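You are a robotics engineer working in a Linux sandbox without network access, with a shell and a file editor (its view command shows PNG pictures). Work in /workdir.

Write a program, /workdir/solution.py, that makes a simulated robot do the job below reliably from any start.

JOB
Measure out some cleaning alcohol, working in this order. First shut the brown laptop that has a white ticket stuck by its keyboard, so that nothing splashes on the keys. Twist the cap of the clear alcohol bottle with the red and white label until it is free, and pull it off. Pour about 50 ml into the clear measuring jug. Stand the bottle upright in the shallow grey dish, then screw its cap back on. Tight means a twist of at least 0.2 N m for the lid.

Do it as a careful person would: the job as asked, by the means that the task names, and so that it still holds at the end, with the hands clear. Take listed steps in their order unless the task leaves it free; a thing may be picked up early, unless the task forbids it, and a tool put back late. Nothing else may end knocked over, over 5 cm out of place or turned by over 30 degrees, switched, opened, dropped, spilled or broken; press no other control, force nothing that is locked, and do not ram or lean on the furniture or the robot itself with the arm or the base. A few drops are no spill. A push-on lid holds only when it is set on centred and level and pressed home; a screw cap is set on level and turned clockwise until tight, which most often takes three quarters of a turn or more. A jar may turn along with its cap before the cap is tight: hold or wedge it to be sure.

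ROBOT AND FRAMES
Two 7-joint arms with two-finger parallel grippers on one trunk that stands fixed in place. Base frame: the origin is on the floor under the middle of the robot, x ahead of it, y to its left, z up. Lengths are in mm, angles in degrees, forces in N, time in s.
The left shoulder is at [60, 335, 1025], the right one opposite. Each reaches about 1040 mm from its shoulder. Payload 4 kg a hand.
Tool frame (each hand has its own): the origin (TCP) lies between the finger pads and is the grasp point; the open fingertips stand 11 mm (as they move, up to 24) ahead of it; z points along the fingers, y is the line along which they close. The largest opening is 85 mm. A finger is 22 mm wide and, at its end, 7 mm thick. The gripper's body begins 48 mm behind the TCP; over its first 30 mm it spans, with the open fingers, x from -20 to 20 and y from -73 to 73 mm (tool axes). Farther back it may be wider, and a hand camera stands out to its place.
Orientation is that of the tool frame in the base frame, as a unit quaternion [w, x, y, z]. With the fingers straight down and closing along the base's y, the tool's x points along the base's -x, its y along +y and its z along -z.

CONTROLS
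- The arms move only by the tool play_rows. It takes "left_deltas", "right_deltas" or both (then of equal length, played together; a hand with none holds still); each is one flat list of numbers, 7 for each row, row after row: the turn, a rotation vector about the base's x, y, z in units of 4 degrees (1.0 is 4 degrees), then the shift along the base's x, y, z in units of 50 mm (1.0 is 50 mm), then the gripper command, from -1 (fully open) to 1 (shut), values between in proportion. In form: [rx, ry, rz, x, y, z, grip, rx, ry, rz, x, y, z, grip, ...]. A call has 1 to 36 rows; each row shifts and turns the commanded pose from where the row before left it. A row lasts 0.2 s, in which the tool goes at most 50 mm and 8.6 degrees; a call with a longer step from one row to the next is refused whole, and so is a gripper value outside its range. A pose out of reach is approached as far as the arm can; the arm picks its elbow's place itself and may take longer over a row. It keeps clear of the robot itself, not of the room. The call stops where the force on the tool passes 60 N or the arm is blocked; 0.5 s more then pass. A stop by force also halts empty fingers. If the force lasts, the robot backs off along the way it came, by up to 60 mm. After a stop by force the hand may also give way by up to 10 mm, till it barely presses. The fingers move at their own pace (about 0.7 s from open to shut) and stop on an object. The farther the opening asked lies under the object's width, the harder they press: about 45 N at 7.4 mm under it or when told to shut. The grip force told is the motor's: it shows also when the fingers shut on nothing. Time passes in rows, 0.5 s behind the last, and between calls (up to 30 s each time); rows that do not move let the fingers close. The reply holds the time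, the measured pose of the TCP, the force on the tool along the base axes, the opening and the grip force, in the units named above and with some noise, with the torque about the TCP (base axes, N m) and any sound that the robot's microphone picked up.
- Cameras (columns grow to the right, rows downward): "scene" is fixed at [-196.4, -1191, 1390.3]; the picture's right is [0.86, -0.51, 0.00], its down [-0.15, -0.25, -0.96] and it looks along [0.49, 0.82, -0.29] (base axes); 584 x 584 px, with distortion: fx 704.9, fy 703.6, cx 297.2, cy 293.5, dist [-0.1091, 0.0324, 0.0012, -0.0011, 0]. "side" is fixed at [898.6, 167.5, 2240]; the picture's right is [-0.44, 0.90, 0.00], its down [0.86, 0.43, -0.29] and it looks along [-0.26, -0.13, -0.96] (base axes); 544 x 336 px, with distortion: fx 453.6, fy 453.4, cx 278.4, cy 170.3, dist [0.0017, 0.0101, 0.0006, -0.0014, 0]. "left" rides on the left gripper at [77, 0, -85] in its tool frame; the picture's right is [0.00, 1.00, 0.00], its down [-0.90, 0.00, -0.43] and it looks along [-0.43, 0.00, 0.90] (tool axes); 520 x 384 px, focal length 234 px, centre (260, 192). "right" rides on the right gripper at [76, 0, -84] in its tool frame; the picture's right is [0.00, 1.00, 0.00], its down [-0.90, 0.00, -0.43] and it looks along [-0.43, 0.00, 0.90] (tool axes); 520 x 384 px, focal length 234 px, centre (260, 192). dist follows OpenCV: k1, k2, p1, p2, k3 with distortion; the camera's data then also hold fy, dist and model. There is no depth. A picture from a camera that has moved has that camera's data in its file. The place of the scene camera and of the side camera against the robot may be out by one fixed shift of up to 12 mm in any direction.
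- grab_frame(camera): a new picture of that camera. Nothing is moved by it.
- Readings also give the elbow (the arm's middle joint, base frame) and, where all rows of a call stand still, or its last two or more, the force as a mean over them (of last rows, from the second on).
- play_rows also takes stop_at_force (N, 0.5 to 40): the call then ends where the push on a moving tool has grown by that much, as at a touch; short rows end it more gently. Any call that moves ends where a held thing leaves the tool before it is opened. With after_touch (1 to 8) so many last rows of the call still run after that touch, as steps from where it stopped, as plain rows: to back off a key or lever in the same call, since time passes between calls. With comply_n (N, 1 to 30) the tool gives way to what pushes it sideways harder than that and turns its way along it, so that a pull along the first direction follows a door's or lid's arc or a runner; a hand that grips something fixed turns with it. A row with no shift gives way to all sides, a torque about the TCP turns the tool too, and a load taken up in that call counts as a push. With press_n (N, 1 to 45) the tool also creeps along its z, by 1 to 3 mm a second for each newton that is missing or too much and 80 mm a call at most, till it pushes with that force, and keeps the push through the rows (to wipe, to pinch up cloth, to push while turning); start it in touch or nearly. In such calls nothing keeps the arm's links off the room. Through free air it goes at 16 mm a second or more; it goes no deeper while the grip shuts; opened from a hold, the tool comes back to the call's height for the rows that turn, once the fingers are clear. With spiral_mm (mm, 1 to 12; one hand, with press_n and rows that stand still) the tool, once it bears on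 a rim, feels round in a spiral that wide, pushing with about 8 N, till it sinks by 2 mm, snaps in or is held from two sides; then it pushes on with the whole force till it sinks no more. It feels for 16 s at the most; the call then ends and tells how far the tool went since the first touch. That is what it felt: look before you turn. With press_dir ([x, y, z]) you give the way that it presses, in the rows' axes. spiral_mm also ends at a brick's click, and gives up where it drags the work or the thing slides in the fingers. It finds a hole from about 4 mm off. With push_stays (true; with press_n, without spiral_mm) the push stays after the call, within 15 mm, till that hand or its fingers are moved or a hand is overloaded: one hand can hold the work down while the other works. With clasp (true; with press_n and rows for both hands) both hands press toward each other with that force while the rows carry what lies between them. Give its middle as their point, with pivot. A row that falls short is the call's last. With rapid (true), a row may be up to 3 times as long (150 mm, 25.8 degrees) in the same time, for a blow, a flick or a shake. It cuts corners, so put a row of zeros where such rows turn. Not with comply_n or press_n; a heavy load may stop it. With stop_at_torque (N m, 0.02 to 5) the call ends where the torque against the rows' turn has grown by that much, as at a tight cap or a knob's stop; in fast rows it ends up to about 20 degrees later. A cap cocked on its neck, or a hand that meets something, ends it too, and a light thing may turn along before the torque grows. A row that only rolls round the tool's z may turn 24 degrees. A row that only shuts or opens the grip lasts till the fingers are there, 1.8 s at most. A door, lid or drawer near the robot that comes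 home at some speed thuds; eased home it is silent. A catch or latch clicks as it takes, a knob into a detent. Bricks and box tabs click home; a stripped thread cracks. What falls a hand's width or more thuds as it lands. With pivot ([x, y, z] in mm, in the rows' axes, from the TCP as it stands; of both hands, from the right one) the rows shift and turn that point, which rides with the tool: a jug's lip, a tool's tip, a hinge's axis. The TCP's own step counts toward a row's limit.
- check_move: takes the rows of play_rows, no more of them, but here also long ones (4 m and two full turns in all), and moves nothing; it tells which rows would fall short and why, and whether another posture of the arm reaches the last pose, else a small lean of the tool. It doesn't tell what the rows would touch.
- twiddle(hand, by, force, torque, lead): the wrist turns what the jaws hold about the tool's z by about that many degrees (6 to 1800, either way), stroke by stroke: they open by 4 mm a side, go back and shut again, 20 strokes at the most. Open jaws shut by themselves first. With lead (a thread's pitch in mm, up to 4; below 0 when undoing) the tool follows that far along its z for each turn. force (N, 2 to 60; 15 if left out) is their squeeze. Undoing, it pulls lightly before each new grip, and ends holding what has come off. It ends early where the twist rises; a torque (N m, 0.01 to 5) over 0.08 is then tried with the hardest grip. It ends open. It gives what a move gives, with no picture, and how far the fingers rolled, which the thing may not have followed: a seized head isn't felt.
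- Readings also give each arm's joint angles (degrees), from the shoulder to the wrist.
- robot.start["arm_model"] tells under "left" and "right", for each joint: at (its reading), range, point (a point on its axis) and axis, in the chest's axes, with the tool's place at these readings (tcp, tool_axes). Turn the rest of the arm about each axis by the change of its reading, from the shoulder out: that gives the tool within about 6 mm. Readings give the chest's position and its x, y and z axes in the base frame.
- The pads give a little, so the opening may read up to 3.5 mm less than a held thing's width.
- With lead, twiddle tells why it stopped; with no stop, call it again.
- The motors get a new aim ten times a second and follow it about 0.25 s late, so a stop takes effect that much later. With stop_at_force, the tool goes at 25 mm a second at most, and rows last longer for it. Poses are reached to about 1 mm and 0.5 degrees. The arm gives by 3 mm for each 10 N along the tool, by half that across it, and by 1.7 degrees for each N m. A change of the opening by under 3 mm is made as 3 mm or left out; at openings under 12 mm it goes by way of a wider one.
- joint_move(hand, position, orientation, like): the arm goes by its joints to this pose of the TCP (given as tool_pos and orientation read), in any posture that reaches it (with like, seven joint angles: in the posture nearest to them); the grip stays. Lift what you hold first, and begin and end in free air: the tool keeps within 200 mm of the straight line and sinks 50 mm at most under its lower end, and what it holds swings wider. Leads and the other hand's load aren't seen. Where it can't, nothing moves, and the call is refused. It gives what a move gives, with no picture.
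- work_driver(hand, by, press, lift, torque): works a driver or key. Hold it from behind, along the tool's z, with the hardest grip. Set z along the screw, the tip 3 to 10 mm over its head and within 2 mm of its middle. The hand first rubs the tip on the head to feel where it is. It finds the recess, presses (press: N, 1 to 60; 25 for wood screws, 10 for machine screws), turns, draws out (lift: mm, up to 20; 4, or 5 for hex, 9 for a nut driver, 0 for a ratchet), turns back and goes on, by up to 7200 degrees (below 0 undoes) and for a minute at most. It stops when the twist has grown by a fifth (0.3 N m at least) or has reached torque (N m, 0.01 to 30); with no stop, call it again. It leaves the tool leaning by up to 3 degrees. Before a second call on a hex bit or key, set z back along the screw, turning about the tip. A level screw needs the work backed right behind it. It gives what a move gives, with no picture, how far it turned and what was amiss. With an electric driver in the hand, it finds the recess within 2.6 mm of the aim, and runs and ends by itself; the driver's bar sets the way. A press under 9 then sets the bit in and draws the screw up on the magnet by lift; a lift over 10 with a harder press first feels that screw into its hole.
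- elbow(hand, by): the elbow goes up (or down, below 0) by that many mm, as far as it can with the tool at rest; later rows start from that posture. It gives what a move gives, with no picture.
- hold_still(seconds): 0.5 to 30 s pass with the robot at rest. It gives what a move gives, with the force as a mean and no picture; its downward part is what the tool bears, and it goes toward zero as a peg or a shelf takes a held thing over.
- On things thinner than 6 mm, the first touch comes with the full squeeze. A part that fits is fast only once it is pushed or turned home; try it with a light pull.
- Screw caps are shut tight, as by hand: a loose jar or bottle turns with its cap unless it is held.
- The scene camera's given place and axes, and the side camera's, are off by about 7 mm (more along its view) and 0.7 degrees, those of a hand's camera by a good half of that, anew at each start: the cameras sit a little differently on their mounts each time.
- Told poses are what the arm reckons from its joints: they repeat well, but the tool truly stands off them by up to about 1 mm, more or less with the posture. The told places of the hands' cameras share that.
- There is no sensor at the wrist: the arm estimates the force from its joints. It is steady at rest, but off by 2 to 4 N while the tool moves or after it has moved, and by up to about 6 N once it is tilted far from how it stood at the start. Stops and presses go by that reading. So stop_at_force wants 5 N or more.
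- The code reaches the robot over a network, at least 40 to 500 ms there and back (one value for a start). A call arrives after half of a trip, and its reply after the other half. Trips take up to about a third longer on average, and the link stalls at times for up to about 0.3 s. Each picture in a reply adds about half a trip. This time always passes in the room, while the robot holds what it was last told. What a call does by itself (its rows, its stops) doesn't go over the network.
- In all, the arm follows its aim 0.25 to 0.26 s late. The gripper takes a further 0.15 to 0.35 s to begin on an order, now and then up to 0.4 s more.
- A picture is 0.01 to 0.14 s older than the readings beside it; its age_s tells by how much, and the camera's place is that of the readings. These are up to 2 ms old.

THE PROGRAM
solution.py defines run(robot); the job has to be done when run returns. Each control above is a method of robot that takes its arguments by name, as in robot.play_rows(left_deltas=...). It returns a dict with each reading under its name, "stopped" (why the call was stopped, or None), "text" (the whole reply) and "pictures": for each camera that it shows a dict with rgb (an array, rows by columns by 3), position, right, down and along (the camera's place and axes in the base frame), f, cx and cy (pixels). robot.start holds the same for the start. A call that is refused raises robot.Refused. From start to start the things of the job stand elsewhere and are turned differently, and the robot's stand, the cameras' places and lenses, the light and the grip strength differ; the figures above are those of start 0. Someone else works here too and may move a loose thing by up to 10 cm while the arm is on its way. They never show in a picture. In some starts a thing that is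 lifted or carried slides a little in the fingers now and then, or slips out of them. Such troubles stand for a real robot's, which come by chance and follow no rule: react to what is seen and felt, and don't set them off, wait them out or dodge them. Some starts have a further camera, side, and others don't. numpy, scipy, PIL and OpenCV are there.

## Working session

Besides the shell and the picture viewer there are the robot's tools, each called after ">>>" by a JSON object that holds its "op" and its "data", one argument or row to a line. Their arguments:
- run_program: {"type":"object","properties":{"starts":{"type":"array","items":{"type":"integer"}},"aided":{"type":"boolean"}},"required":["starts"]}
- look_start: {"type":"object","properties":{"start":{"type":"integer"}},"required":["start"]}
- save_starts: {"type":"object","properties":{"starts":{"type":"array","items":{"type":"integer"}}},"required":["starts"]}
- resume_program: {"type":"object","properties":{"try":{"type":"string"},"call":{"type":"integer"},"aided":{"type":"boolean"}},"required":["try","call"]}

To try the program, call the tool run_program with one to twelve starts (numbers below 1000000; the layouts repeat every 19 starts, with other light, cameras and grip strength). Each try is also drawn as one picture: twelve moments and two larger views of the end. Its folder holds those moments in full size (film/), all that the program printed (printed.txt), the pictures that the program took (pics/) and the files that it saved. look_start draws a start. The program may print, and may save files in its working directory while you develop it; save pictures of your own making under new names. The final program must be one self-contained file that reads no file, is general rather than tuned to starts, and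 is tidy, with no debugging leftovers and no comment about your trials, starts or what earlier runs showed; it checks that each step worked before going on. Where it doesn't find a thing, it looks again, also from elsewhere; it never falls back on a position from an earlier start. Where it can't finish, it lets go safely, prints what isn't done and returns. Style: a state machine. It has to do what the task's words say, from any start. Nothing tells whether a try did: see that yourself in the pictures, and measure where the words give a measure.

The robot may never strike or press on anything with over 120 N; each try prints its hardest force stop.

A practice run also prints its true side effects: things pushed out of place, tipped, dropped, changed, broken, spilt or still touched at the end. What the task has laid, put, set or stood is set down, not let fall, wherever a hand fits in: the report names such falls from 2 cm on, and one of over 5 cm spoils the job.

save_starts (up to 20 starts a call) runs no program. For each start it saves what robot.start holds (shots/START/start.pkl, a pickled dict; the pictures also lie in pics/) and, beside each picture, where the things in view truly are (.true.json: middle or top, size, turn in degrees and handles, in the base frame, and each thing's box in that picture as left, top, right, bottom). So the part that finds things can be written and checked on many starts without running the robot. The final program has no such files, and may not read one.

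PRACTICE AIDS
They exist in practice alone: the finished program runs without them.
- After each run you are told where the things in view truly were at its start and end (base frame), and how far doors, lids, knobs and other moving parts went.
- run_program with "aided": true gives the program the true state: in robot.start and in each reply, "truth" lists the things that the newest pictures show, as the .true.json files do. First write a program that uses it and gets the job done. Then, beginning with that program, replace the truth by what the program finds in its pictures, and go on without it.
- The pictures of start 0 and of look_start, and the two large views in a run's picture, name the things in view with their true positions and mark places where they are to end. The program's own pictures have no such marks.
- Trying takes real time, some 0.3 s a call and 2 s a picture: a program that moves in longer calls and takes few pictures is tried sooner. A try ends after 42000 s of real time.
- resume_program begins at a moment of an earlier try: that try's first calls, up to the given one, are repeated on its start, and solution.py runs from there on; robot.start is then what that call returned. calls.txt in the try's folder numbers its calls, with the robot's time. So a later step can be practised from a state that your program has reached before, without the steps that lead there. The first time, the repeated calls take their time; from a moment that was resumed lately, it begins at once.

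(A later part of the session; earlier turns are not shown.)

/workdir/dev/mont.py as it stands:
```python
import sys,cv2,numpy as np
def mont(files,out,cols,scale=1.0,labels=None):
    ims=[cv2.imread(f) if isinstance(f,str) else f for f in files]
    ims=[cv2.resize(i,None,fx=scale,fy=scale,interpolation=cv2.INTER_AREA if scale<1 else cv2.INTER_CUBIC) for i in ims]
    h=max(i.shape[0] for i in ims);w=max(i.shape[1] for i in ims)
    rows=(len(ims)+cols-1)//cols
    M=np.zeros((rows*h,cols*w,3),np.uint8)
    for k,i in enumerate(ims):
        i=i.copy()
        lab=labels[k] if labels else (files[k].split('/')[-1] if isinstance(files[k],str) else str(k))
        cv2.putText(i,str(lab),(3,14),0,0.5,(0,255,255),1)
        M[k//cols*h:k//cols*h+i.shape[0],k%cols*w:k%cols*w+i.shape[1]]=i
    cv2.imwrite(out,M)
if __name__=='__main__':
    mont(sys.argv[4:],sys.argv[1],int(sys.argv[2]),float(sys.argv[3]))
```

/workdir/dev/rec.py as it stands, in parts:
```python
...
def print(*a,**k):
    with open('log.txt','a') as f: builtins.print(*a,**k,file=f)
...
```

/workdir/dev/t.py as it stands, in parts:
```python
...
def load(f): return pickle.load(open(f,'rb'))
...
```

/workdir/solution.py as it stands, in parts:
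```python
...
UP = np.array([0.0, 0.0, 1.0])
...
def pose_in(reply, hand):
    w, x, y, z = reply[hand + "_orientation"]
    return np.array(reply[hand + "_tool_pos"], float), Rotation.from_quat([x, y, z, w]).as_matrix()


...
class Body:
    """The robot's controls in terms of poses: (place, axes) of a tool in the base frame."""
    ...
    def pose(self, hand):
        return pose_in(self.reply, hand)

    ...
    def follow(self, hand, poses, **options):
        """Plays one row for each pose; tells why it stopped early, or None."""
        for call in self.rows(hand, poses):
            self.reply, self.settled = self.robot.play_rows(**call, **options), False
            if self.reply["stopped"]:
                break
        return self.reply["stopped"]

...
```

>>> {"op": "run_program", "data": {
  "starts": [240,241,242,243,244,245,246,247,248,249,250,251],
  "aided": false
}}

```text
start 240: the program ran to its end; ended at 435 s after 208 calls; force stops 0; side effects: none; picture: runs/031_start240/film.png
truly, at the start (base frame, mm): ticketed laptop lid middle [759.0, 144.0, 914.0], turned to 70.0 degrees (shut 0.0, open 112.0); alcohol bottle middle [566.0, -236.0, 844.0], turned -95.0 degrees; measuring jug middle [548.0, -444.0, 832.0], turned -65.0 degrees; parts dish middle [700.0, -220.0, 766.0], turned 90.0 degrees; lid middle [566.0, -236.0, 923.0], turned -95.0 degrees; computer mouse middle [588.0, 599.0, 777.0], turned -80.0 degrees
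truly, at the end (base frame, mm): ticketed laptop lid middle [668.0, 142.0, 786.0], turned to -0.0 degrees (shut 0.0, open 112.0); alcohol bottle middle [699.0, -219.0, 848.0], turned -96.0 degrees; measuring jug middle [548.0, -444.0, 832.0], turned -65.0 degrees; parts dish middle [700.0, -220.0, 766.0], turned 90.0 degrees; lid middle [699.0, -219.0, 927.0], turned -4.0 degrees; mains lead middle [852.0, -320.0, 772.0]; charger lead middle [749.0, -400.0, 763.0]; ticketed laptop middle [670.0, 142.0, 770.0], turned -89.0 degrees; loose mains plug middle [964.0, -341.0, 767.0], turned -33.0 degrees; laptop charger middle [800.0, -500.0, 775.0], turned 0.0 degrees; charger tip middle [939.0, -460.0, 765.0], turned 11.0 degrees
truly, parts that move: ticketed laptop lid turns from 0 (shut) to 112 (open) degrees: 70 at the start, -0 to 70 on the way, -0 at the end; right desk top drawer slides from 0 (shut) to 430 (open) mm: 0 at the start, 0 to 0 on the way, 0 at the end; right desk second drawer slides from 0 (shut) to 430 (open) mm: 0 at the start, 0 to 0 on the way, 0 at the end
About 51 ml were poured.
The job is done.

start 241: the program ran to its end; ended at 441 s after 204 calls; force stops 0; side effects: none; picture: runs/031_start241/film.png
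truly, at the start (base frame, mm): ticketed laptop lid middle [909.0, 194.0, 914.0], turned to 70.0 degrees (shut 0.0, open 112.0); alcohol bottle middle [581.0, -114.0, 844.0], turned 44.0 degrees; measuring jug middle [654.0, -291.0, 832.0], turned -108.0 degrees; parts dish middle [850.0, -170.0, 766.0], turned 90.0 degrees; lid middle [581.0, -114.0, 923.0], turned 44.0 degrees
truly, at the end (base frame, mm): ticketed laptop lid middle [818.0, 192.0, 786.0], turned to -0.0 degrees (shut 0.0, open 112.0); alcohol bottle middle [848.0, -171.0, 848.0], turned 45.0 degrees; measuring jug middle [654.0, -291.0, 832.0], turned -108.0 degrees; parts dish middle [850.0, -170.0, 766.0], turned 90.0 degrees; lid middle [848.0, -171.0, 928.0], turned 23.0 degrees; mains lead middle [1002.0, -270.0, 772.0]; charger lead middle [899.0, -350.0, 763.0]; ticketed laptop middle [820.0, 192.0, 770.0], turned -89.0 degrees; loose mains plug middle [1114.0, -291.0, 767.0], turned -33.0 degrees; laptop charger middle [950.0, -450.0, 775.0], turned 0.0 degrees; charger tip middle [1089.0, -410.0, 765.0], turned 11.0 degrees
truly, parts that move: ticketed laptop lid turns from 0 (shut) to 112 (open) degrees: 70 at the start, -0 to 70 on the way, -0 at the end; ticketed laptop power button slides from 0 (shut) to 2 (open) mm: -0 at the start, -0 to -0 on the way, -0 at the end; ticketed laptop test button slides from 0 (shut) to 2 (open) mm: -0 at the start, -0 to -0 on the way, -0 at the end; right desk top drawer slides from 0 (shut) to 430 (open) mm: 0 at the start, 0 to 0 on the way, 0 at the end; right desk second drawer slides from 0 (shut) to 430 (open) mm: 0 at the start, 0 to 0 on the way, 0 at the end
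About 58 ml were poured.
The job is done.

start 242: the program ran to its end; ended at 473 s after 212 calls; force stops 0; side effects: none; picture: runs/031_start242/film.png
truly, at the start (base frame, mm): ticketed laptop lid middle [709.0, 144.0, 914.0], turned to 70.0 degrees (shut 0.0, open 112.0); alcohol bottle middle [406.0, -120.0, 844.0], turned -68.0 degrees; measuring jug middle [425.0, -446.0, 832.0], turned 63.0 degrees; parts dish middle [650.0, -220.0, 766.0], turned 90.0 degrees; lid middle [406.0, -120.0, 923.0], turned -68.0 degrees; computer mouse middle [538.0, 599.0, 777.0], turned -80.0 degrees
truly, at the end (base frame, mm): ticketed laptop lid middle [618.0, 142.0, 786.0], turned to -0.0 degrees (shut 0.0, open 112.0); alcohol bottle middle [649.0, -222.0, 848.0], turned -57.0 degrees; measuring jug middle [425.0, -446.0, 832.0], turned 63.0 degrees; parts dish middle [650.0, -220.0, 766.0], turned 90.0 degrees; lid middle [649.0, -222.0, 927.0], turned 11.0 degrees; mains lead middle [802.0, -320.0, 772.0]; charger lead middle [699.0, -400.0, 763.0]; ticketed laptop middle [620.0, 142.0, 770.0], turned -89.0 degrees; loose mains plug middle [914.0, -341.0, 767.0], turned -33.0 degrees; laptop charger middle [750.0, -500.0, 775.0], turned 0.0 degrees; charger tip middle [889.0, -460.0, 765.0], turned 11.0 degrees
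truly, parts that move: ticketed laptop lid turns from 0 (shut) to 112 (open) degrees: 70 at the start, -0 to 70 on the way, -0 at the end; ticketed laptop power button slides from 0 (shut) to 2 (open) mm: -0 at the start, -0 to -0 on the way, -0 at the end; ticketed laptop test button slides from 0 (shut) to 2 (open) mm: -0 at the start, -0 to -0 on the way, -0 at the end; right desk top drawer slides from 0 (shut) to 430 (open) mm: 0 at the start, 0 to 0 on the way, 0 at the end; right desk second drawer slides from 0 (shut) to 430 (open) mm: 0 at the start, 0 to 0 on the way, 0 at the end
About 48 ml were poured.
The job is done.

start 243: the program ran to its end; ended at 378 s after 206 calls; force stops 0; side effects: none; picture: runs/031_start243/film.png
truly, at the start (base frame, mm): ticketed laptop lid middle [759.0, 144.0, 914.0], turned to 70.0 degrees (shut 0.0, open 112.0); alcohol bottle middle [547.0, -258.0, 844.0], turned -148.0 degrees; measuring jug middle [579.0, -457.0, 832.0], turned -16.0 degrees; parts dish middle [700.0, -220.0, 766.0], turned 90.0 degrees; lid middle [547.0, -258.0, 923.0], turned -149.0 degrees; computer mouse middle [588.0, 599.0, 777.0], turned -80.0 degrees
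truly, at the end (base frame, mm): ticketed laptop lid middle [668.0, 142.0, 786.0], turned to -0.0 degrees (shut 0.0, open 112.0); alcohol bottle middle [700.0, -221.0, 848.0], turned -149.0 degrees; measuring jug middle [579.0, -457.0, 832.0], turned -16.0 degrees; parts dish middle [700.0, -220.0, 766.0], turned 90.0 degrees; lid middle [700.0, -221.0, 928.0], turned -66.0 degrees; mains lead middle [852.0, -320.0, 772.0]; charger lead middle [749.0, -400.0, 763.0]; ticketed laptop middle [670.0, 142.0, 770.0], turned -89.0 degrees; loose mains plug middle [964.0, -341.0, 767.0], turned -33.0 degrees; laptop charger middle [800.0, -500.0, 775.0], turned 0.0 degrees; charger tip middle [939.0, -460.0, 765.0], turned 11.0 degrees
truly, parts that move: ticketed laptop lid turns from 0 (shut) to 112 (open) degrees: 70 at the start, -0 to 70 on the way, -0 at the end; right desk top drawer slides from 0 (shut) to 430 (open) mm: 0 at the start, 0 to 0 on the way, 0 at the end; right desk second drawer slides from 0 (shut) to 430 (open) mm: 0 at the start, 0 to 0 on the way, 0 at the end
About 48 ml were poured.
The job is done.

start 244: the program ran to its end; ended at 420 s after 208 calls; force stops 0; side effects: none; picture: runs/031_start244/film.png
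truly, at the start (base frame, mm): ticketed laptop lid middle [759.0, 294.0, 914.0], turned to 70.0 degrees (shut 0.0, open 112.0); alcohol bottle middle [461.0, 152.0, 844.0], turned -140.0 degrees; measuring jug middle [574.0, -241.0, 832.0], turned 18.0 degrees; parts dish middle [700.0, -70.0, 766.0], turned 90.0 degrees; lid middle [461.0, 152.0, 923.0], turned -140.0 degrees
truly, at the end (base frame, mm): ticketed laptop lid middle [668.0, 292.0, 786.0], turned to -0.0 degrees (shut 0.0, open 112.0); alcohol bottle middle [699.0, -70.0, 848.0], turned -146.0 degrees; measuring jug middle [574.0, -241.0, 832.0], turned 18.0 degrees; parts dish middle [700.0, -70.0, 766.0], turned 90.0 degrees; lid middle [699.0, -70.0, 928.0], turned -71.0 degrees; mains lead middle [852.0, -170.0, 772.0]; charger lead middle [749.0, -250.0, 763.0]; ticketed laptop middle [670.0, 292.0, 770.0], turned -89.0 degrees; loose mains plug middle [964.0, -191.0, 767.0], turned -33.0 degrees; laptop charger middle [800.0, -350.0, 775.0], turned 0.0 degrees; charger tip middle [939.0, -310.0, 765.0], turned 11.0 degrees
truly, parts that move: ticketed laptop lid turns from 0 (shut) to 112 (open) degrees: 70 at the start, -0 to 70 on the way, -0 at the end; ticketed laptop power button slides from 0 (shut) to 2 (open) mm: -0 at the start, -0 to -0 on the way, -0 at the end; ticketed laptop test button slides from 0 (shut) to 2 (open) mm: -0 at the start, -0 to -0 on the way, -0 at the end; right desk top drawer slides from 0 (shut) to 430 (open) mm: 0 at the start, 0 to 0 on the way, 0 at the end; right desk second drawer slides from 0 (shut) to 430 (open) mm: 0 at the start, 0 to 0 on the way, 0 at the end
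About 56 ml were poured.
The job is done.

start 245: the program ran to its end; ended at 423 s after 224 calls; force stops 0; side effects: none; picture: runs/031_start245/film.png
truly, at the start (base frame, mm): ticketed laptop lid middle [859.0, 194.0, 914.0], turned to 70.0 degrees (shut 0.0, open 112.0); alcohol bottle middle [571.0, -67.0, 844.0], turned -92.0 degrees; measuring jug middle [710.0, -458.0, 832.0], turned -120.0 degrees; parts dish middle [800.0, -170.0, 766.0], turned 90.0 degrees; lid middle [571.0, -67.0, 923.0], turned -92.0 degrees
truly, at the end (base frame, mm): ticketed laptop lid middle [768.0, 192.0, 786.0], turned to -0.0 degrees (shut 0.0, open 112.0); alcohol bottle middle [799.0, -169.0, 848.0], turned -91.0 degrees; measuring jug middle [710.0, -448.0, 832.0], turned -113.0 degrees; parts dish middle [800.0, -170.0, 766.0], turned 90.0 degrees; lid middle [799.0, -169.0, 927.0], turned -15.0 degrees; mains lead middle [951.0, -270.0, 772.0]; charger lead middle [852.0, -346.0, 763.0]; ticketed laptop middle [770.0, 192.0, 770.0], turned -89.0 degrees; loose mains plug middle [1064.0, -291.0, 767.0], turned -33.0 degrees; laptop charger middle [900.0, -450.0, 775.0], turned 0.0 degrees; charger tip middle [1039.0, -410.0, 764.0], turned 11.0 degrees
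truly, parts that move: ticketed laptop lid turns from 0 (shut) to 112 (open) degrees: 70 at the start, -0 to 70 on the way, -0 at the end; right desk top drawer slides from 0 (shut) to 430 (open) mm: 0 at the start, 0 to 0 on the way, 0 at the end; right desk second drawer slides from 0 (shut) to 430 (open) mm: 0 at the start, 0 to 0 on the way, 0 at the end
About 52 ml were poured.
The job is done.

start 246: the program ran to its end; ended at 425 s after 214 calls; force stops 0; side effects: none; picture: runs/031_start246/film.png
truly, at the start (base frame, mm): ticketed laptop lid middle [809.0, 194.0, 914.0], turned to 70.0 degrees (shut 0.0, open 112.0); alcohol bottle middle [503.0, -83.0, 844.0], turned 134.0 degrees; measuring jug middle [616.0, -449.0, 832.0], turned 113.0 degrees; parts dish middle [750.0, -170.0, 766.0], turned 90.0 degrees; lid middle [503.0, -83.0, 923.0], turned 133.0 degrees
truly, at the end (base frame, mm): ticketed laptop lid middle [718.0, 192.0, 786.0], turned to -0.0 degrees (shut 0.0, open 112.0); alcohol bottle middle [749.0, -168.0, 848.0], turned 122.0 degrees; measuring jug middle [616.0, -449.0, 832.0], turned 113.0 degrees; parts dish middle [750.0, -170.0, 766.0], turned 90.0 degrees; lid middle [749.0, -168.0, 927.0], turned -163.0 degrees; mains lead middle [902.0, -270.0, 772.0]; charger lead middle [799.0, -350.0, 763.0]; ticketed laptop middle [720.0, 192.0, 770.0], turned -89.0 degrees; loose mains plug middle [1014.0, -291.0, 767.0], turned -33.0 degrees; laptop charger middle [850.0, -450.0, 775.0], turned 0.0 degrees; charger tip middle [989.0, -410.0, 765.0], turned 11.0 degrees
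truly, parts that move: ticketed laptop lid turns from 0 (shut) to 112 (open) degrees: 70 at the start, -0 to 70 on the way, -0 at the end; right desk top drawer slides from 0 (shut) to 430 (open) mm: 0 at the start, 0 to 0 on the way, 0 at the end; right desk second drawer slides from 0 (shut) to 430 (open) mm: 0 at the start, 0 to 0 on the way, 0 at the end
About 51 ml were poured.
The job is done.

start 247: the program ran to its end; ended at 660 s after 323 calls; force stops 0; side effects: none; picture: runs/031_start247/film.png
truly, at the start (base frame, mm): ticketed laptop lid middle [759.0, 244.0, 914.0], turned to 70.0 degrees (shut 0.0, open 112.0); alcohol bottle middle [456.0, 124.0, 844.0], turned 114.0 degrees; measuring jug middle [456.0, -427.0, 832.0], turned -122.0 degrees; parts dish middle [700.0, -120.0, 766.0], turned 90.0 degrees; lid middle [456.0, 124.0, 923.0], turned 114.0 degrees
truly, at the end (base frame, mm): ticketed laptop lid middle [668.0, 242.0, 786.0], turned to -0.0 degrees (shut 0.0, open 112.0); alcohol bottle middle [456.0, 124.0, 844.0], turned 114.0 degrees; measuring jug middle [456.0, -427.0, 832.0], turned -122.0 degrees; parts dish middle [700.0, -120.0, 766.0], turned 90.0 degrees
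truly, parts that move: ticketed laptop lid turns from 0 (shut) to 112 (open) degrees: 70 at the start, -0 to 70 on the way, -0 at the end; ticketed laptop power button slides from 0 (shut) to 2 (open) mm: -0 at the start, -0 to -0 on the way, -0 at the end; ticketed laptop test button slides from 0 (shut) to 2 (open) mm: -0 at the start, -0 to -0 on the way, -0 at the end; right desk top drawer slides from 0 (shut) to 430 (open) mm: 0 at the start, 0 to 0 on the way, 0 at the end; right desk second drawer slides from 0 (shut) to 430 (open) mm: 0 at the start, 0 to 0 on the way, 0 at the end
put_cap_down: the right hand did not get to its place: stopped in row 7 (right hand): the held thing left the tool; the commanded pose is now the measured one
fetch_cap: the cap is not in the hand
fetch_cap: the right hand did not come up
fetch_cap: the cap is not in the hand
The cap was not found on the desk.
About 0 ml were poured.
Not done: pouring 50 ml, standing the bottle in the dish, screwing the cap back on, the last look at the bottle.

start 248: the program ran to its end; ended at 431 s after 216 calls; force stops 0; side effects: none; picture: runs/031_start248/film.png
truly, at the start (base frame, mm): ticketed laptop lid middle [909.0, 144.0, 914.0], turned to 70.0 degrees (shut 0.0, open 112.0); alcohol bottle middle [686.0, -186.0, 844.0], turned 96.0 degrees; measuring jug middle [603.0, -393.0, 832.0], turned 6.0 degrees; parts dish middle [850.0, -220.0, 766.0], turned 90.0 degrees
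truly, at the end (base frame, mm): ticketed laptop lid middle [818.0, 142.0, 786.0], turned to -0.0 degrees (shut 0.0, open 112.0); alcohol bottle middle [847.0, -221.0, 848.0], turned 120.0 degrees; measuring jug middle [603.0, -393.0, 832.0], turned 6.0 degrees; parts dish middle [850.0, -220.0, 766.0], turned 90.0 degrees; lid middle [847.0, -221.0, 927.0], turned 176.0 degrees; mains lead middle [1002.0, -320.0, 772.0]; ticketed laptop test button middle [929.0, -9.0, 781.0], slid to -0.0 (shut 0.0, open 2.0); charger lead middle [899.0, -400.0, 763.0]; ticketed laptop middle [820.0, 142.0, 770.0], turned -89.0 degrees; loose mains plug middle [1114.0, -341.0, 767.0], turned -33.0 degrees; laptop charger middle [950.0, -500.0, 775.0], turned 0.0 degrees; charger tip middle [1089.0, -460.0, 765.0], turned 11.0 degrees
truly, parts that move: ticketed laptop lid turns from 0 (shut) to 112 (open) degrees: 70 at the start, -0 to 70 on the way, -0 at the end; ticketed laptop power button slides from 0 (shut) to 2 (open) mm: -0 at the start, -0 to -0 on the way, -0 at the end; ticketed laptop test button slides from 0 (shut) to 2 (open) mm: -0 at the start, -0 to -0 on the way, -0 at the end; right desk top drawer slides from 0 (shut) to 430 (open) mm: 0 at the start, 0 to 0 on the way, 0 at the end; right desk second drawer slides from 0 (shut) to 430 (open) mm: 0 at the start, 0 to 0 on the way, 0 at the end
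About 53 ml were poured.
The job is done.

start 249: the program ran to its end; ended at 403 s after 208 calls; force stops 0; side effects: none; picture: runs/031_start249/film.png
truly, at the start (base frame, mm): ticketed laptop lid middle [759.0, 194.0, 914.0], turned to 70.0 degrees (shut 0.0, open 112.0); alcohol bottle middle [457.0, 56.0, 844.0], turned 21.0 degrees; measuring jug middle [513.0, -422.0, 832.0], turned -79.0 degrees; parts dish middle [700.0, -170.0, 766.0], turned 90.0 degrees; lid middle [457.0, 56.0, 923.0], turned 21.0 degrees
truly, at the end (base frame, mm): ticketed laptop lid middle [668.0, 192.0, 786.0], turned to -0.0 degrees (shut 0.0, open 112.0); alcohol bottle middle [701.0, -171.0, 848.0], turned 18.0 degrees; measuring jug middle [513.0, -422.0, 832.0], turned -79.0 degrees; parts dish middle [700.0, -170.0, 766.0], turned 90.0 degrees; lid middle [701.0, -171.0, 927.0], turned 106.0 degrees; mains lead middle [852.0, -270.0, 772.0]; charger lead middle [749.0, -350.0, 763.0]; ticketed laptop middle [670.0, 192.0, 770.0], turned -89.0 degrees; loose mains plug middle [964.0, -291.0, 767.0], turned -33.0 degrees; laptop charger middle [800.0, -450.0, 775.0], turned 0.0 degrees; charger tip middle [939.0, -410.0, 765.0], turned 11.0 degrees
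truly, parts that move: ticketed laptop lid turns from 0 (shut) to 112 (open) degrees: 70 at the start, -0 to 70 on the way, -0 at the end; right desk top drawer slides from 0 (shut) to 430 (open) mm: 0 at the start, 0 to 0 on the way, 0 at the end; right desk second drawer slides from 0 (shut) to 430 (open) mm: 0 at the start, 0 to 0 on the way, 0 at the end
About 51 ml were poured.
The job is done.

start 250: the program ran to its end; ended at 394 s after 208 calls; force stops 0; side effects: none; picture: runs/031_start250/film.png
truly, at the start (base frame, mm): ticketed laptop lid middle [809.0, 344.0, 914.0], turned to 70.0 degrees (shut 0.0, open 112.0); alcohol bottle middle [466.0, 130.0, 844.0], turned -39.0 degrees; measuring jug middle [579.0, -268.0, 832.0], turned 47.0 degrees; parts dish middle [750.0, -20.0, 766.0], turned 90.0 degrees; lid middle [466.0, 130.0, 923.0], turned -39.0 degrees
truly, at the end (base frame, mm): ticketed laptop lid middle [718.0, 342.0, 786.0], turned to -0.0 degrees (shut 0.0, open 112.0); alcohol bottle middle [747.0, -20.0, 848.0], turned -41.0 degrees; measuring jug middle [579.0, -268.0, 832.0], turned 47.0 degrees; parts dish middle [750.0, -20.0, 766.0], turned 90.0 degrees; lid middle [747.0, -20.0, 927.0], turned 39.0 degrees; mains lead middle [902.0, -120.0, 772.0]; charger lead middle [799.0, -200.0, 763.0]; ticketed laptop middle [720.0, 342.0, 770.0], turned -89.0 degrees; loose mains plug middle [1014.0, -141.0, 767.0], turned -33.0 degrees; laptop charger middle [850.0, -300.0, 775.0], turned 0.0 degrees; charger tip middle [989.0, -260.0, 765.0], turned 11.0 degrees
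truly, parts that move: ticketed laptop lid turns from 0 (shut) to 112 (open) degrees: 70 at the start, -0 to 70 on the way, -0 at the end; ticketed laptop power button slides from 0 (shut) to 2 (open) mm: -0 at the start, -0 to -0 on the way, -0 at the end; ticketed laptop test button slides from 0 (shut) to 2 (open) mm: -0 at the start, -0 to -0 on the way, -0 at the end; right desk top drawer slides from 0 (shut) to 430 (open) mm: 0 at the start, 0 to 0 on the way, 0 at the end; right desk second drawer slides from 0 (shut) to 430 (open) mm: 0 at the start, 0 to 0 on the way, 0 at the end
About 45 ml were poured.
The job is done.

start 251: the program ran to its end; ended at 400 s after 206 calls; force stops 0; side effects: none; picture: runs/031_start251/film.png
truly, at the start (base frame, mm): ticketed laptop lid middle [809.0, 194.0, 914.0], turned to 70.0 degrees (shut 0.0, open 112.0); alcohol bottle middle [562.0, -100.0, 844.0], turned -54.0 degrees; measuring jug middle [564.0, -447.0, 832.0], turned -144.0 degrees; parts dish middle [750.0, -170.0, 766.0], turned 90.0 degrees; lid middle [562.0, -100.0, 923.0], turned -54.0 degrees
truly, at the end (base frame, mm): ticketed laptop lid middle [718.0, 192.0, 786.0], turned to -0.0 degrees (shut 0.0, open 112.0); alcohol bottle middle [752.0, -173.0, 848.0], turned -55.0 degrees; measuring jug middle [564.0, -447.0, 832.0], turned -144.0 degrees; parts dish middle [750.0, -170.0, 766.0], turned 90.0 degrees; lid middle [752.0, -173.0, 927.0], turned 28.0 degrees; mains lead middle [902.0, -270.0, 772.0]; charger lead middle [799.0, -350.0, 763.0]; ticketed laptop middle [720.0, 192.0, 770.0], turned -89.0 degrees; loose mains plug middle [1014.0, -291.0, 767.0], turned -33.0 degrees; laptop charger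 middle [850.0, -450.0, 775.0], turned 0.0 degrees; charger tip middle [989.0, -410.0, 765.0], turned 11.0 degrees
truly, parts that move: ticketed laptop lid turns from 0 (shut) to 112 (open) degrees: 70 at the start, -0 to 70 on the way, -0 at the end; ticketed laptop power button slides from 0 (shut) to 2 (open) mm: -0 at the start, -0 to -0 on the way, -0 at the end; ticketed laptop test button slides from 0 (shut) to 2 (open) mm: -0 at the start, -0 to -0 on the way, -0 at the end; right desk top drawer slides from 0 (shut) to 430 (open) mm: 0 at the start, 0 to 0 on the way, 0 at the end; right desk second drawer slides from 0 (shut) to 430 (open) mm: 0 at the start, 0 to 0 on the way, 0 at the end
About 46 ml were poured.
The job is done.
```

View /workdir/runs/031_start247/film.png

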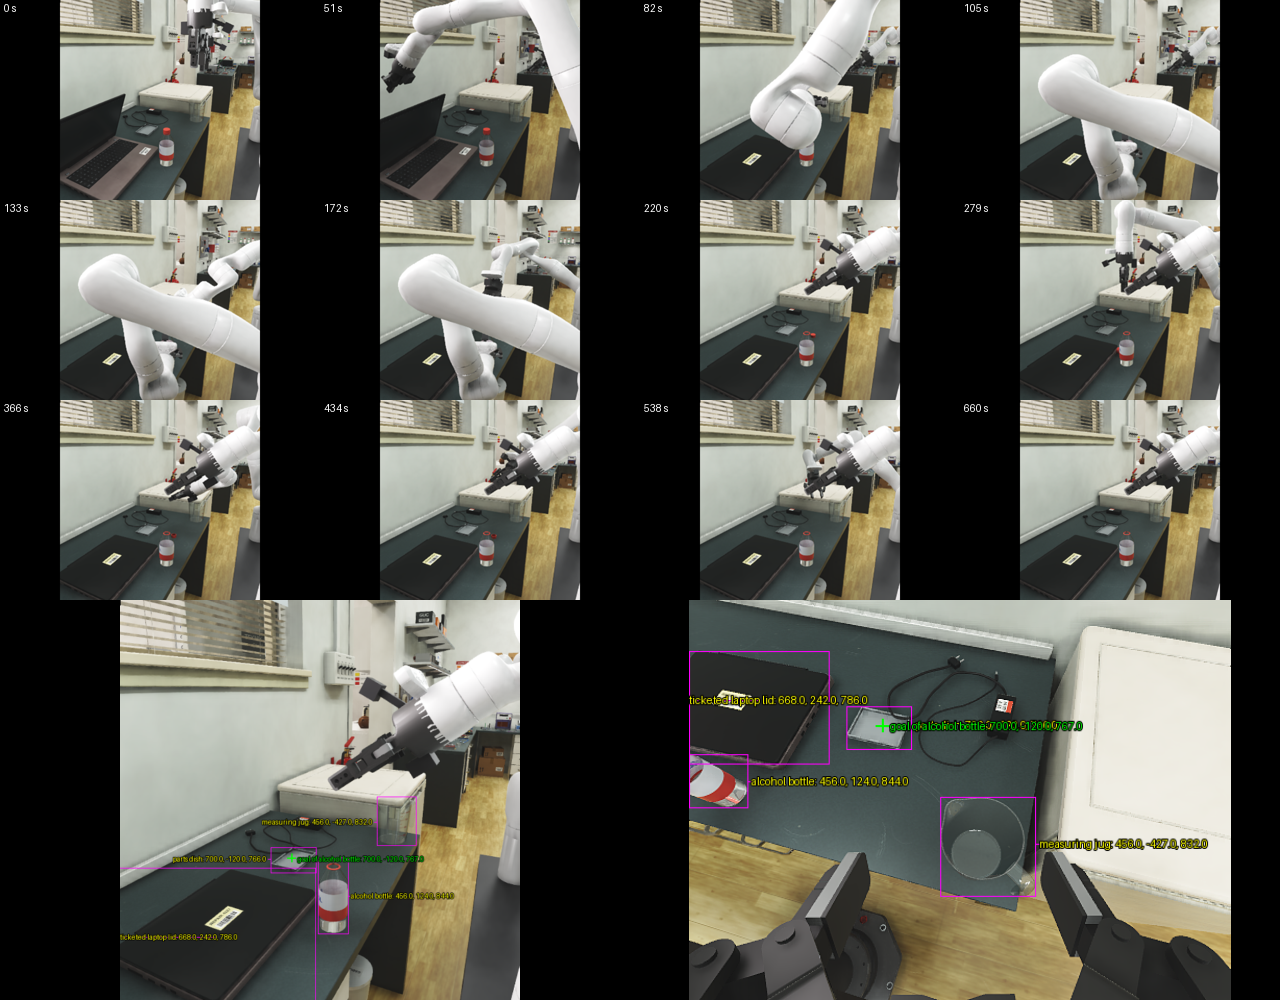

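```bash
cd /workdir; ls runs/031_start247 runs/031_start247/pics | tr '\n' ' '; echo; sed -n 75,190p runs/031_start247/calls.txt | cut -c1-200
```

```text
runs/031_start247: calls.txt film film.png pics printed.txt solution.py  runs/031_start247/pics: 000_left.json 000_left.png 000_right.json 000_right.png 000_scene.json 000_scene.png 000_side.json 000_side.png 004_left.json 004_left.png 008_right.json 008_right.png 012_right.json 012_right.png 016_right.json 016_right.png 025_left.json 025_left.png 033_left.json 033_left.png 037_left.json 037_left.png 040_left.json 040_left.png 044_left.json 044_left.png 048_left.json 048_left.png 050_left.json 050_left.png 057_right.json 057_right.png 064_left.json 064_left.png 072_left.json 072_left.png 081_left.json 081_left.png 089_left.json 089_left.png 094_right.json 094_right.png 111_right.json 111_right.png 117_left.json 117_left.png 129_right.json 129_right.png 137_right.json 137_right.png 153_right.json 153_right.png 161_right.json 161_right.png 169_right.json 169_right.png 179_right.json 179_right.png 187_right.json 187_right.png 204_right.json 204_right.png 214_right.json 214_right.png 230_right.json 230_right.png 238_right.json 238_right.png 246_right.json 246_right.png 266_right.json 266_right.png 275_right.json 275_right.png 282_right.json 282_right.png 297_right.json 297_right.png 304_right.json 304_right.png 311_right.json 311_right.png 317_right.json 317_right.png 323_right.json 323_right.png 330_right.json 330_right.png 336_right.json 336_right.png 342_right.json 342_right.png 348_right.json 348_right.png 355_right.json 355_right.png 361_right.json 361_right.png 
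75 169.3 s hold_still
76 169.4 s grab_frame
77 171.6 s check_move
78 174.9 s play_rows
79 181.1 s play_rows
80 182.6 s hold_still
81 184.0 s play_rows
82 186.4 s play_rows
83 188.3 s play_rows
84 193.9 s joint_move
85 194.7 s play_rows
86 196.9 s joint_move
87 196.9 s check_move
88 198.6 s play_rows
89 199.6 s hold_still
90 199.7 s grab_frame
91 200.7 s play_rows
92 202.9 s joint_move
93 203.7 s play_rows
94 204.7 s hold_still
95 204.8 s grab_frame
96 206.3 s play_rows
97 208.6 s play_rows
98 211.0 s play_rows
99 212.7 s play_rows
100 220.0 s joint_move
101 220.7 s play_rows
102 222.8 s joint_move
103 222.8 s check_move
104 224.0 s play_rows
105 225.1 s hold_still
106 225.1 s grab_frame
107 227.3 s play_rows
108 230.1 s joint_move
109 230.1 s check_move
110 232.1 s play_rows
111 237.5 s play_rows
112 238.6 s hold_still
113 238.6 s grab_frame
114 240.7 s play_rows
115 244.3 s play_rows
116 246.1 s play_rows
117 249.1 s play_rows
118 250.6 s hold_still
119 252.0 s play_rows
120 253.7 s play_rows
121 256.7 s joint_move
122 257.5 s play_rows
123 259.7 s joint_move
124 259.7 s check_move
125 261.4 s play_rows
126 262.4 s hold_still
127 262.5 s grab_frame
128 263.6 s play_rows
129 265.7 s joint_move
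130 266.5 s play_rows
131 268.5 s joint_move
132 268.6 s check_move
133 269.7 s play_rows
134 270.8 s hold_still
135 270.9 s grab_frame
136 272.5 s play_rows
137 278.6 s joint_move
138 278.7 s check_move
139 280.8 s play_rows
140 286.2 s play_rows
141 287.2 s hold_still
142 287.3 s grab_frame
143 290.0 s play_rows
144 291.9 s play_rows
145 298.0 s joint_move
146 298.8 s play_rows
147 302.1 s joint_move
148 302.1 s check_move
149 303.5 s play_rows
150 304.5 s hold_still
151 304.6 s grab_frame
152 306.2 s play_rows
153 310.3 s joint_move
154 310.3 s check_move
155 312.3 s play_rows
156 317.6 s play_rows
157 318.6 s hold_still
158 318.7 s grab_frame
159 320.8 s play_rows
160 324.3 s play_rows
161 326.1 s play_rows
162 328.8 s play_rows
163 333.9 s play_rows
164 347.4 s joint_move
165 347.5 s check_move
166 349.6 s play_rows
167 357.0 s play_rows
168 359.2 s play_rows
169 360.4 s play_rows
170 362.1 s play_rows
171 363.2 s hold_still
172 363.2 s grab_frame
173 366.0 s play_rows
174 368.0 s play_rows
175 380.5 s joint_move
176 380.6 s check_move
177 382.5 s play_rows
178 388.0 s play_rows
179 389.0 s hold_still
180 389.1 s grab_frame
181 391.2 s play_rows
182 394.8 s play_rows
183 396.9 s play_rows
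184 398.3 s play_rows
185 399.8 s hold_still
186 401.0 s play_rows
187 403.1 s play_rows
188 404.9 s play_rows
189 408.4 s joint_move
190 409.1 s play_rows
```

```bash
cd /workdir && python3 - <<'E'
import sys,json,glob; sys.path.insert(0,'dev')
from mont import mont
fs=sorted(glob.glob('runs/031_start247/pics/*_right.png'))
fs=[f for f in fs if 90<int(f.split('/')[-1][:3])<300]
for f in fs:
    j=json.load(open(f[:-3]+'json')); print(f[-13:],j.get('position'),j.get('along'))
mont(fs[:16],'/tmp/m.png',4,0.8,[f[-13:-4] for f in fs])
E
cat runs/031_start247/pics/137_right.json
```

```text
094_right.png [453.7, 122.0, 1119.1] [-0.0142, 0.2502, -0.9681]
111_right.png [286.3, -487.4, 1174.5] [0.2297, 0.0959, -0.9685]
129_right.png [388.7, -255.8, 1174.1] [0.1708, 0.1813, -0.9685]
137_right.png [518.7, -114.4, 973.1] [-0.0414, 0.2434, -0.969]
153_right.png [287.5, -488.7, 1174.3] [0.2271, 0.1037, -0.9684]
161_right.png [389.3, -256.2, 1174.0] [0.1695, 0.1827, -0.9685]
169_right.png [595.0, 97.5, 946.1] [-0.4092, -0.1339, -0.9026]
179_right.png [436.5, -95.9, 1174.8] [0.1159, 0.2223, -0.9681]
187_right.png [434.6, 77.0, 946.9] [0.4288, -0.0453, -0.9023]
204_right.png [474.3, -98.9, 967.9] [0.531, -0.1988, -0.8237]
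214_right.png [535.4, -155.7, 963.8] [-0.2404, 0.5111, -0.8252]
230_right.png [286.8, -488.7, 1173.7] [0.2351, 0.0955, -0.9673]
238_right.png [384.3, -255.2, 1174.6] [0.1741, 0.1866, -0.9669]
246_right.png [485.6, -141.4, 963.1] [0.3159, 0.4681, -0.8253]
266_right.png [443.8, -54.6, 892.6] [0.4778, -0.6664, -0.5724]
275_right.png [375.5, -281.1, 1173.8] [0.1801, 0.1699, -0.9689]
282_right.png [526.4, -173.6, 974.7] [-0.2216, 0.3417, -0.9133]
297_right.png [287.7, -488.2, 1174.1] [0.2244, 0.0998, -0.9694]
{"position": [518.7, -114.4, 973.1], "right": [0.9847, 0.1744, 0.0017], "down": [0.1694, -0.9541, -0.2469], "along": [-0.0414, 0.2434, -0.969], "f": 233.8, "cx": 260.0, "cy": 192.0, "age_s": 0.02}
```

View /tmp/m.png

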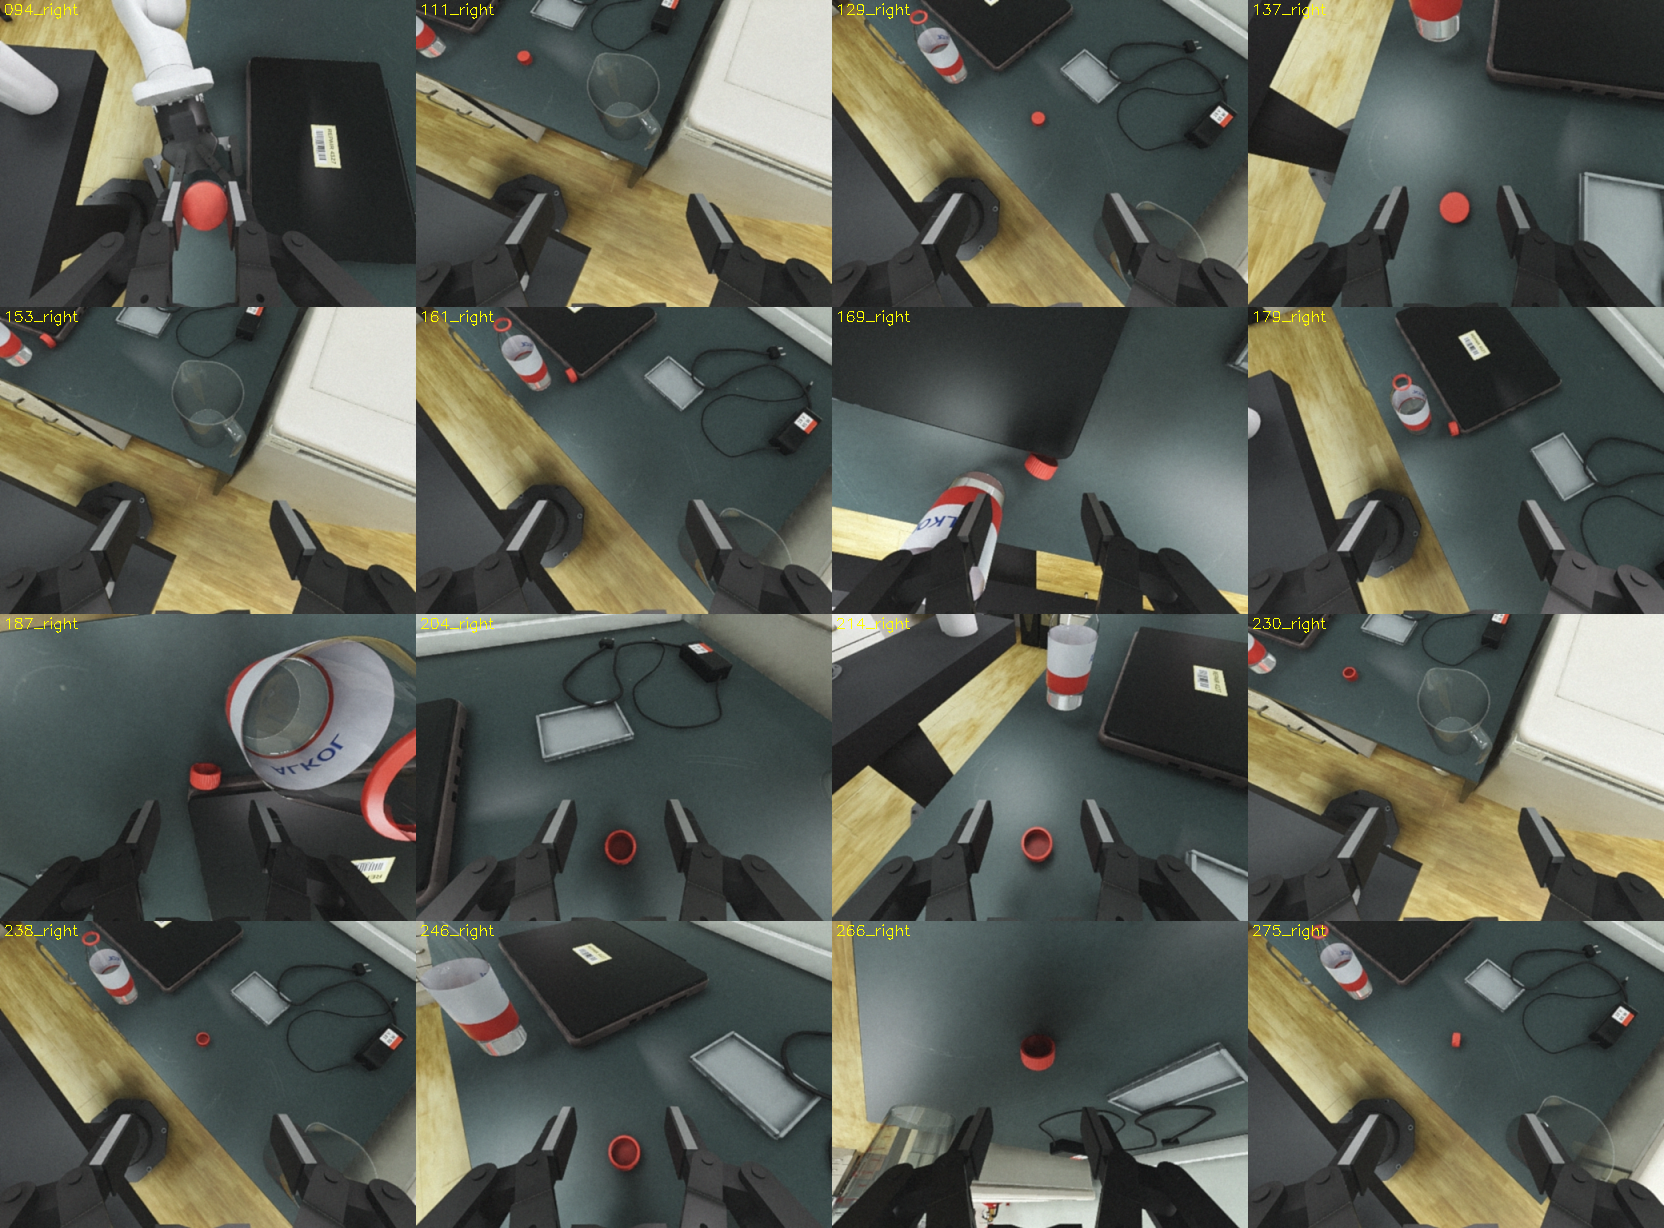

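```bash
cd /workdir && for d in runs/0[0-3]*; do [ -f $d/log.txt ] && { n=$(grep -c '\] stopped.*held thing left' $d/log.txt); [ $n -gt 0 ] && { echo "$d $n: $(awk '/^> /{s=$2" t"$4} /\] stopped.*held thing left/{printf "%s(row %s %s; ",s,$5,$6}' $d/log.txt)"; }; }; done; sed -n 60,80p runs/031_start247/calls.txt | tr '\n' ';'; echo; sed -n 190,262p runs/031_start247/calls.txt | tr '\n' ';'; cat dev/slides.py
```

```text
runs/024_start192 1: put_cap_down t552.9(row 15 (right; 
runs/024_start194 1: go_to_jug t184.8(row 6 (left; 
runs/027_start221 1: put_cap_down t289.2(row 27 (right; 
runs/029_start227 1: put_cap_down t381.3(row 9 (right; 
60 143.5 s play_rows;61 145.4 s play_rows;62 149.7 s play_rows;63 150.8 s hold_still;64 150.8 s grab_frame;65 152.2 s play_rows;66 155.4 s play_rows;67 156.2 s play_rows;68 157.9 s play_rows;69 162.3 s play_rows;70 163.3 s hold_still;71 163.4 s grab_frame;72 164.9 s play_rows;73 167.3 s play_rows;74 168.3 s play_rows;75 169.3 s hold_still;76 169.4 s grab_frame;77 171.6 s check_move;78 174.9 s play_rows;79 181.1 s play_rows;80 182.6 s hold_still;
190 409.1 s play_rows;191 411.3 s joint_move;192 411.4 s check_move;193 413.0 s play_rows;194 414.1 s hold_still;195 414.1 s grab_frame;196 415.2 s play_rows;197 417.5 s joint_move;198 418.3 s play_rows;199 420.3 s joint_move;200 420.4 s check_move;201 421.6 s play_rows;202 422.6 s hold_still;203 422.7 s grab_frame;204 424.9 s play_rows;205 434.4 s joint_move;206 434.5 s check_move;207 436.4 s play_rows;208 441.9 s play_rows;209 443.0 s hold_still;210 443.0 s grab_frame;211 445.1 s play_rows;212 448.7 s play_rows;213 450.5 s play_rows;214 453.3 s play_rows;215 457.8 s play_rows;216 466.9 s joint_move;217 474.9 s joint_move;218 475.0 s check_move;219 477.1 s play_rows;220 484.6 s play_rows;221 487.0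 s play_rows;222 488.4 s play_rows;223 490.2 s play_rows;224 491.2 s hold_still;225 491.3 s grab_frame;226 493.9 s play_rows;227 495.7 s play_rows;228 506.4 s joint_move;229 507.2 s play_rows;230 507.2 s check_move;231 509.4 s play_rows;232 510.4 s hold_still;233 510.5 s grab_frame;234 512.6 s play_rows;235 516.4 s joint_move;236 516.4 s check_move;237 518.4 s play_rows;238 523.9 s play_rows;239 524.9 s hold_still;240 525.0 s grab_frame;241 527.1 s play_rows;242 530.7 s play_rows;243 532.6 s play_rows;244 535.5 s play_rows;245 537.1 s hold_still;246 538.5 s play_rows;247 540.2 s play_rows;248 544.1 s joint_move;249 544.9 s play_rows;250 547.0 s joint_move;251 547.1 s check_move;252 548.8 s play_rows;253 549.8 s hold_still;254 549.9 s grab_frame;255 550.9 s play_rows;256 553.1 s joint_move;257 553.9 s play_rows;258 553.9 s check_move;259 556.1 s play_rows;260 557.1 s hold_still;261 557.2 s grab_frame;262 558.8 s play_rows;import re,glob,sys,numpy as np
for f in sorted(glob.glob('/workdir/runs/%s*/log.txt'%(sys.argv[1] if len(sys.argv)>1 else '0[12]'))):
    prev=None; st=''; out=[]
    for l in open(f):
        if l.startswith('>'): st=l.split()[1]
        m=re.search(r'fit_held.*lean ([\d.]+).*intool \[(.*)\]',l)
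        if m:
            v=np.array(m[2].split(),float)
            if prev is not None and abs(v[0]-prev[0])>1.5 and st not in('take_bottle','set_cap'): out.append('%s %.0f/%.0f'%(st,prev[0]-v[0],float(m[1])))
            prev=v
        if 'left the tool' in l and '[' in l: out.append(st+' SLIP')
    if prev is not None: print(f.split('/')[-2],out)
```

```bash
cd /workdir && cat > dev/probe.py <<'E'
def run(robot):
    def tell(tag,b):
        o=robot.grab_frame(camera='right')
        j=[t for t in o.get('truth',[]) if t['name']=='lid']
        p=pose_in(b,'right')
        print(tag,b['clock'],b['right_tool_pos'],b['right_force'],'w',b['right_grip_width'],b['right_gripper_force'],j and (j[0]['centre'],j[0].get('tilt'),((np.array(j[0]['centre'])-p[0])@p[1]).round(1)))
    body=Body.__new__(Body); body.robot=robot; body.reply=robot.start; body.asked={'left':85.,'right':22.}; body.settled=True
    tell('start',body.reply)
    for k in range(5):
        p,a=body.pose('right')
        s=body.follow('right',[(p+25*UP,a),(p+50*UP,a)]); tell(str(s)[:50],body.reply)
        if s: break
E
cat src/*.py dev/probe.py > solution.py
```

```text
(no output)
```

>>> {"op": "resume_program", "data": {
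  "try": "runs/031_start247",
  "call": 116,
  "aided": true
}}

```text
start 247: the program ran to its end; ended at 252 s after 11 calls; force stops 0; side effects: none; picture: runs/032_start247/film.png
truly, at the start (base frame, mm): ticketed laptop lid middle [759.0, 244.0, 914.0], turned to 70.0 degrees (shut 0.0, open 112.0); alcohol bottle middle [456.0, 124.0, 844.0], turned 114.0 degrees; measuring jug middle [456.0, -427.0, 832.0], turned -122.0 degrees; parts dish middle [700.0, -120.0, 766.0], turned 90.0 degrees; lid middle [456.0, 124.0, 923.0], turned 114.0 degrees
truly, at the end (base frame, mm): ticketed laptop lid middle [668.0, 242.0, 786.0], turned to -0.0 degrees (shut 0.0, open 112.0); alcohol bottle middle [456.0, 124.0, 844.0], turned 114.0 degrees; measuring jug middle [456.0, -427.0, 832.0], turned -122.0 degrees; parts dish middle [700.0, -120.0, 766.0], turned 90.0 degrees; lid middle [520.0, -133.0, 775.0], turned 145.0 degrees; charger lead middle [749.0, -300.0, 763.0]; mains lead middle [852.0, -220.0, 772.0]
truly, parts that move: ticketed laptop lid turns from 0 (shut) to 112 (open) degrees: 70 at the start, -0 to 70 on the way, -0 at the end; ticketed laptop power button slides from 0 (shut) to 2 (open) mm: -0 at the start, -0 to -0 on the way, -0 at the end; ticketed laptop test button slides from 0 (shut) to 2 (open) mm: -0 at the start, -0 to -0 on the way, -0 at the end; right desk top drawer slides from 0 (shut) to 430 (open) mm: 0 at the start, 0 to 0 on the way, 0 at the end; right desk second drawer slides from 0 (shut) to 430 (open) mm: 0 at the start, 0 to 0 on the way, 0 at the end
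start 246.1 [521.9, -122.9, 787.9] [3.7, -1.3, -2.8] w 29.2 40.3 ([521.0, -116.0, 768.0], 0, array([-7.4,  0.4, 19.7]))
None 247.2 [521.1, -122.5, 838.9] [3.2, -1.2, -2.5] w 29.2 40.5 ([520.0, -115.0, 819.0], 0, array([-6.9,  0.3, 20.1]))
None 248.2 [522.0, -122.3, 887.7] [2.3, -1.9, -2.2] w 29.2 41.1 ([521.0, -115.0, 868.0], 0, array([-6.9,  0.4, 19.8]))
None 249.3 [521.4, -123.2, 939.2] [1.7, -0.7, -1.1] w 29.2 41.0 ([520.0, -116.0, 919.0], 0, array([-7.3, -0.1, 20.2]))
None 250.3 [522.1, -122.7, 988.1] [4.1, -0.6, -1.3] w 29.2 40.7 ([521.0, -116.0, 968.0], 0, array([-7.7,  0.1, 19.8]))
stopped in row 2 (right hand): the held thing left 251.4 [521.9, -123.5, 1038.2] [2.8, -0.1, -1.5] w 18.5 0.1 ([522.0, -122.0, 776.0], 43, array([-166.2,   -0.5,  202.8]))
```

```bash
cd /workdir && cp old/final_a.py solution.py
```

```text
(no output)
```

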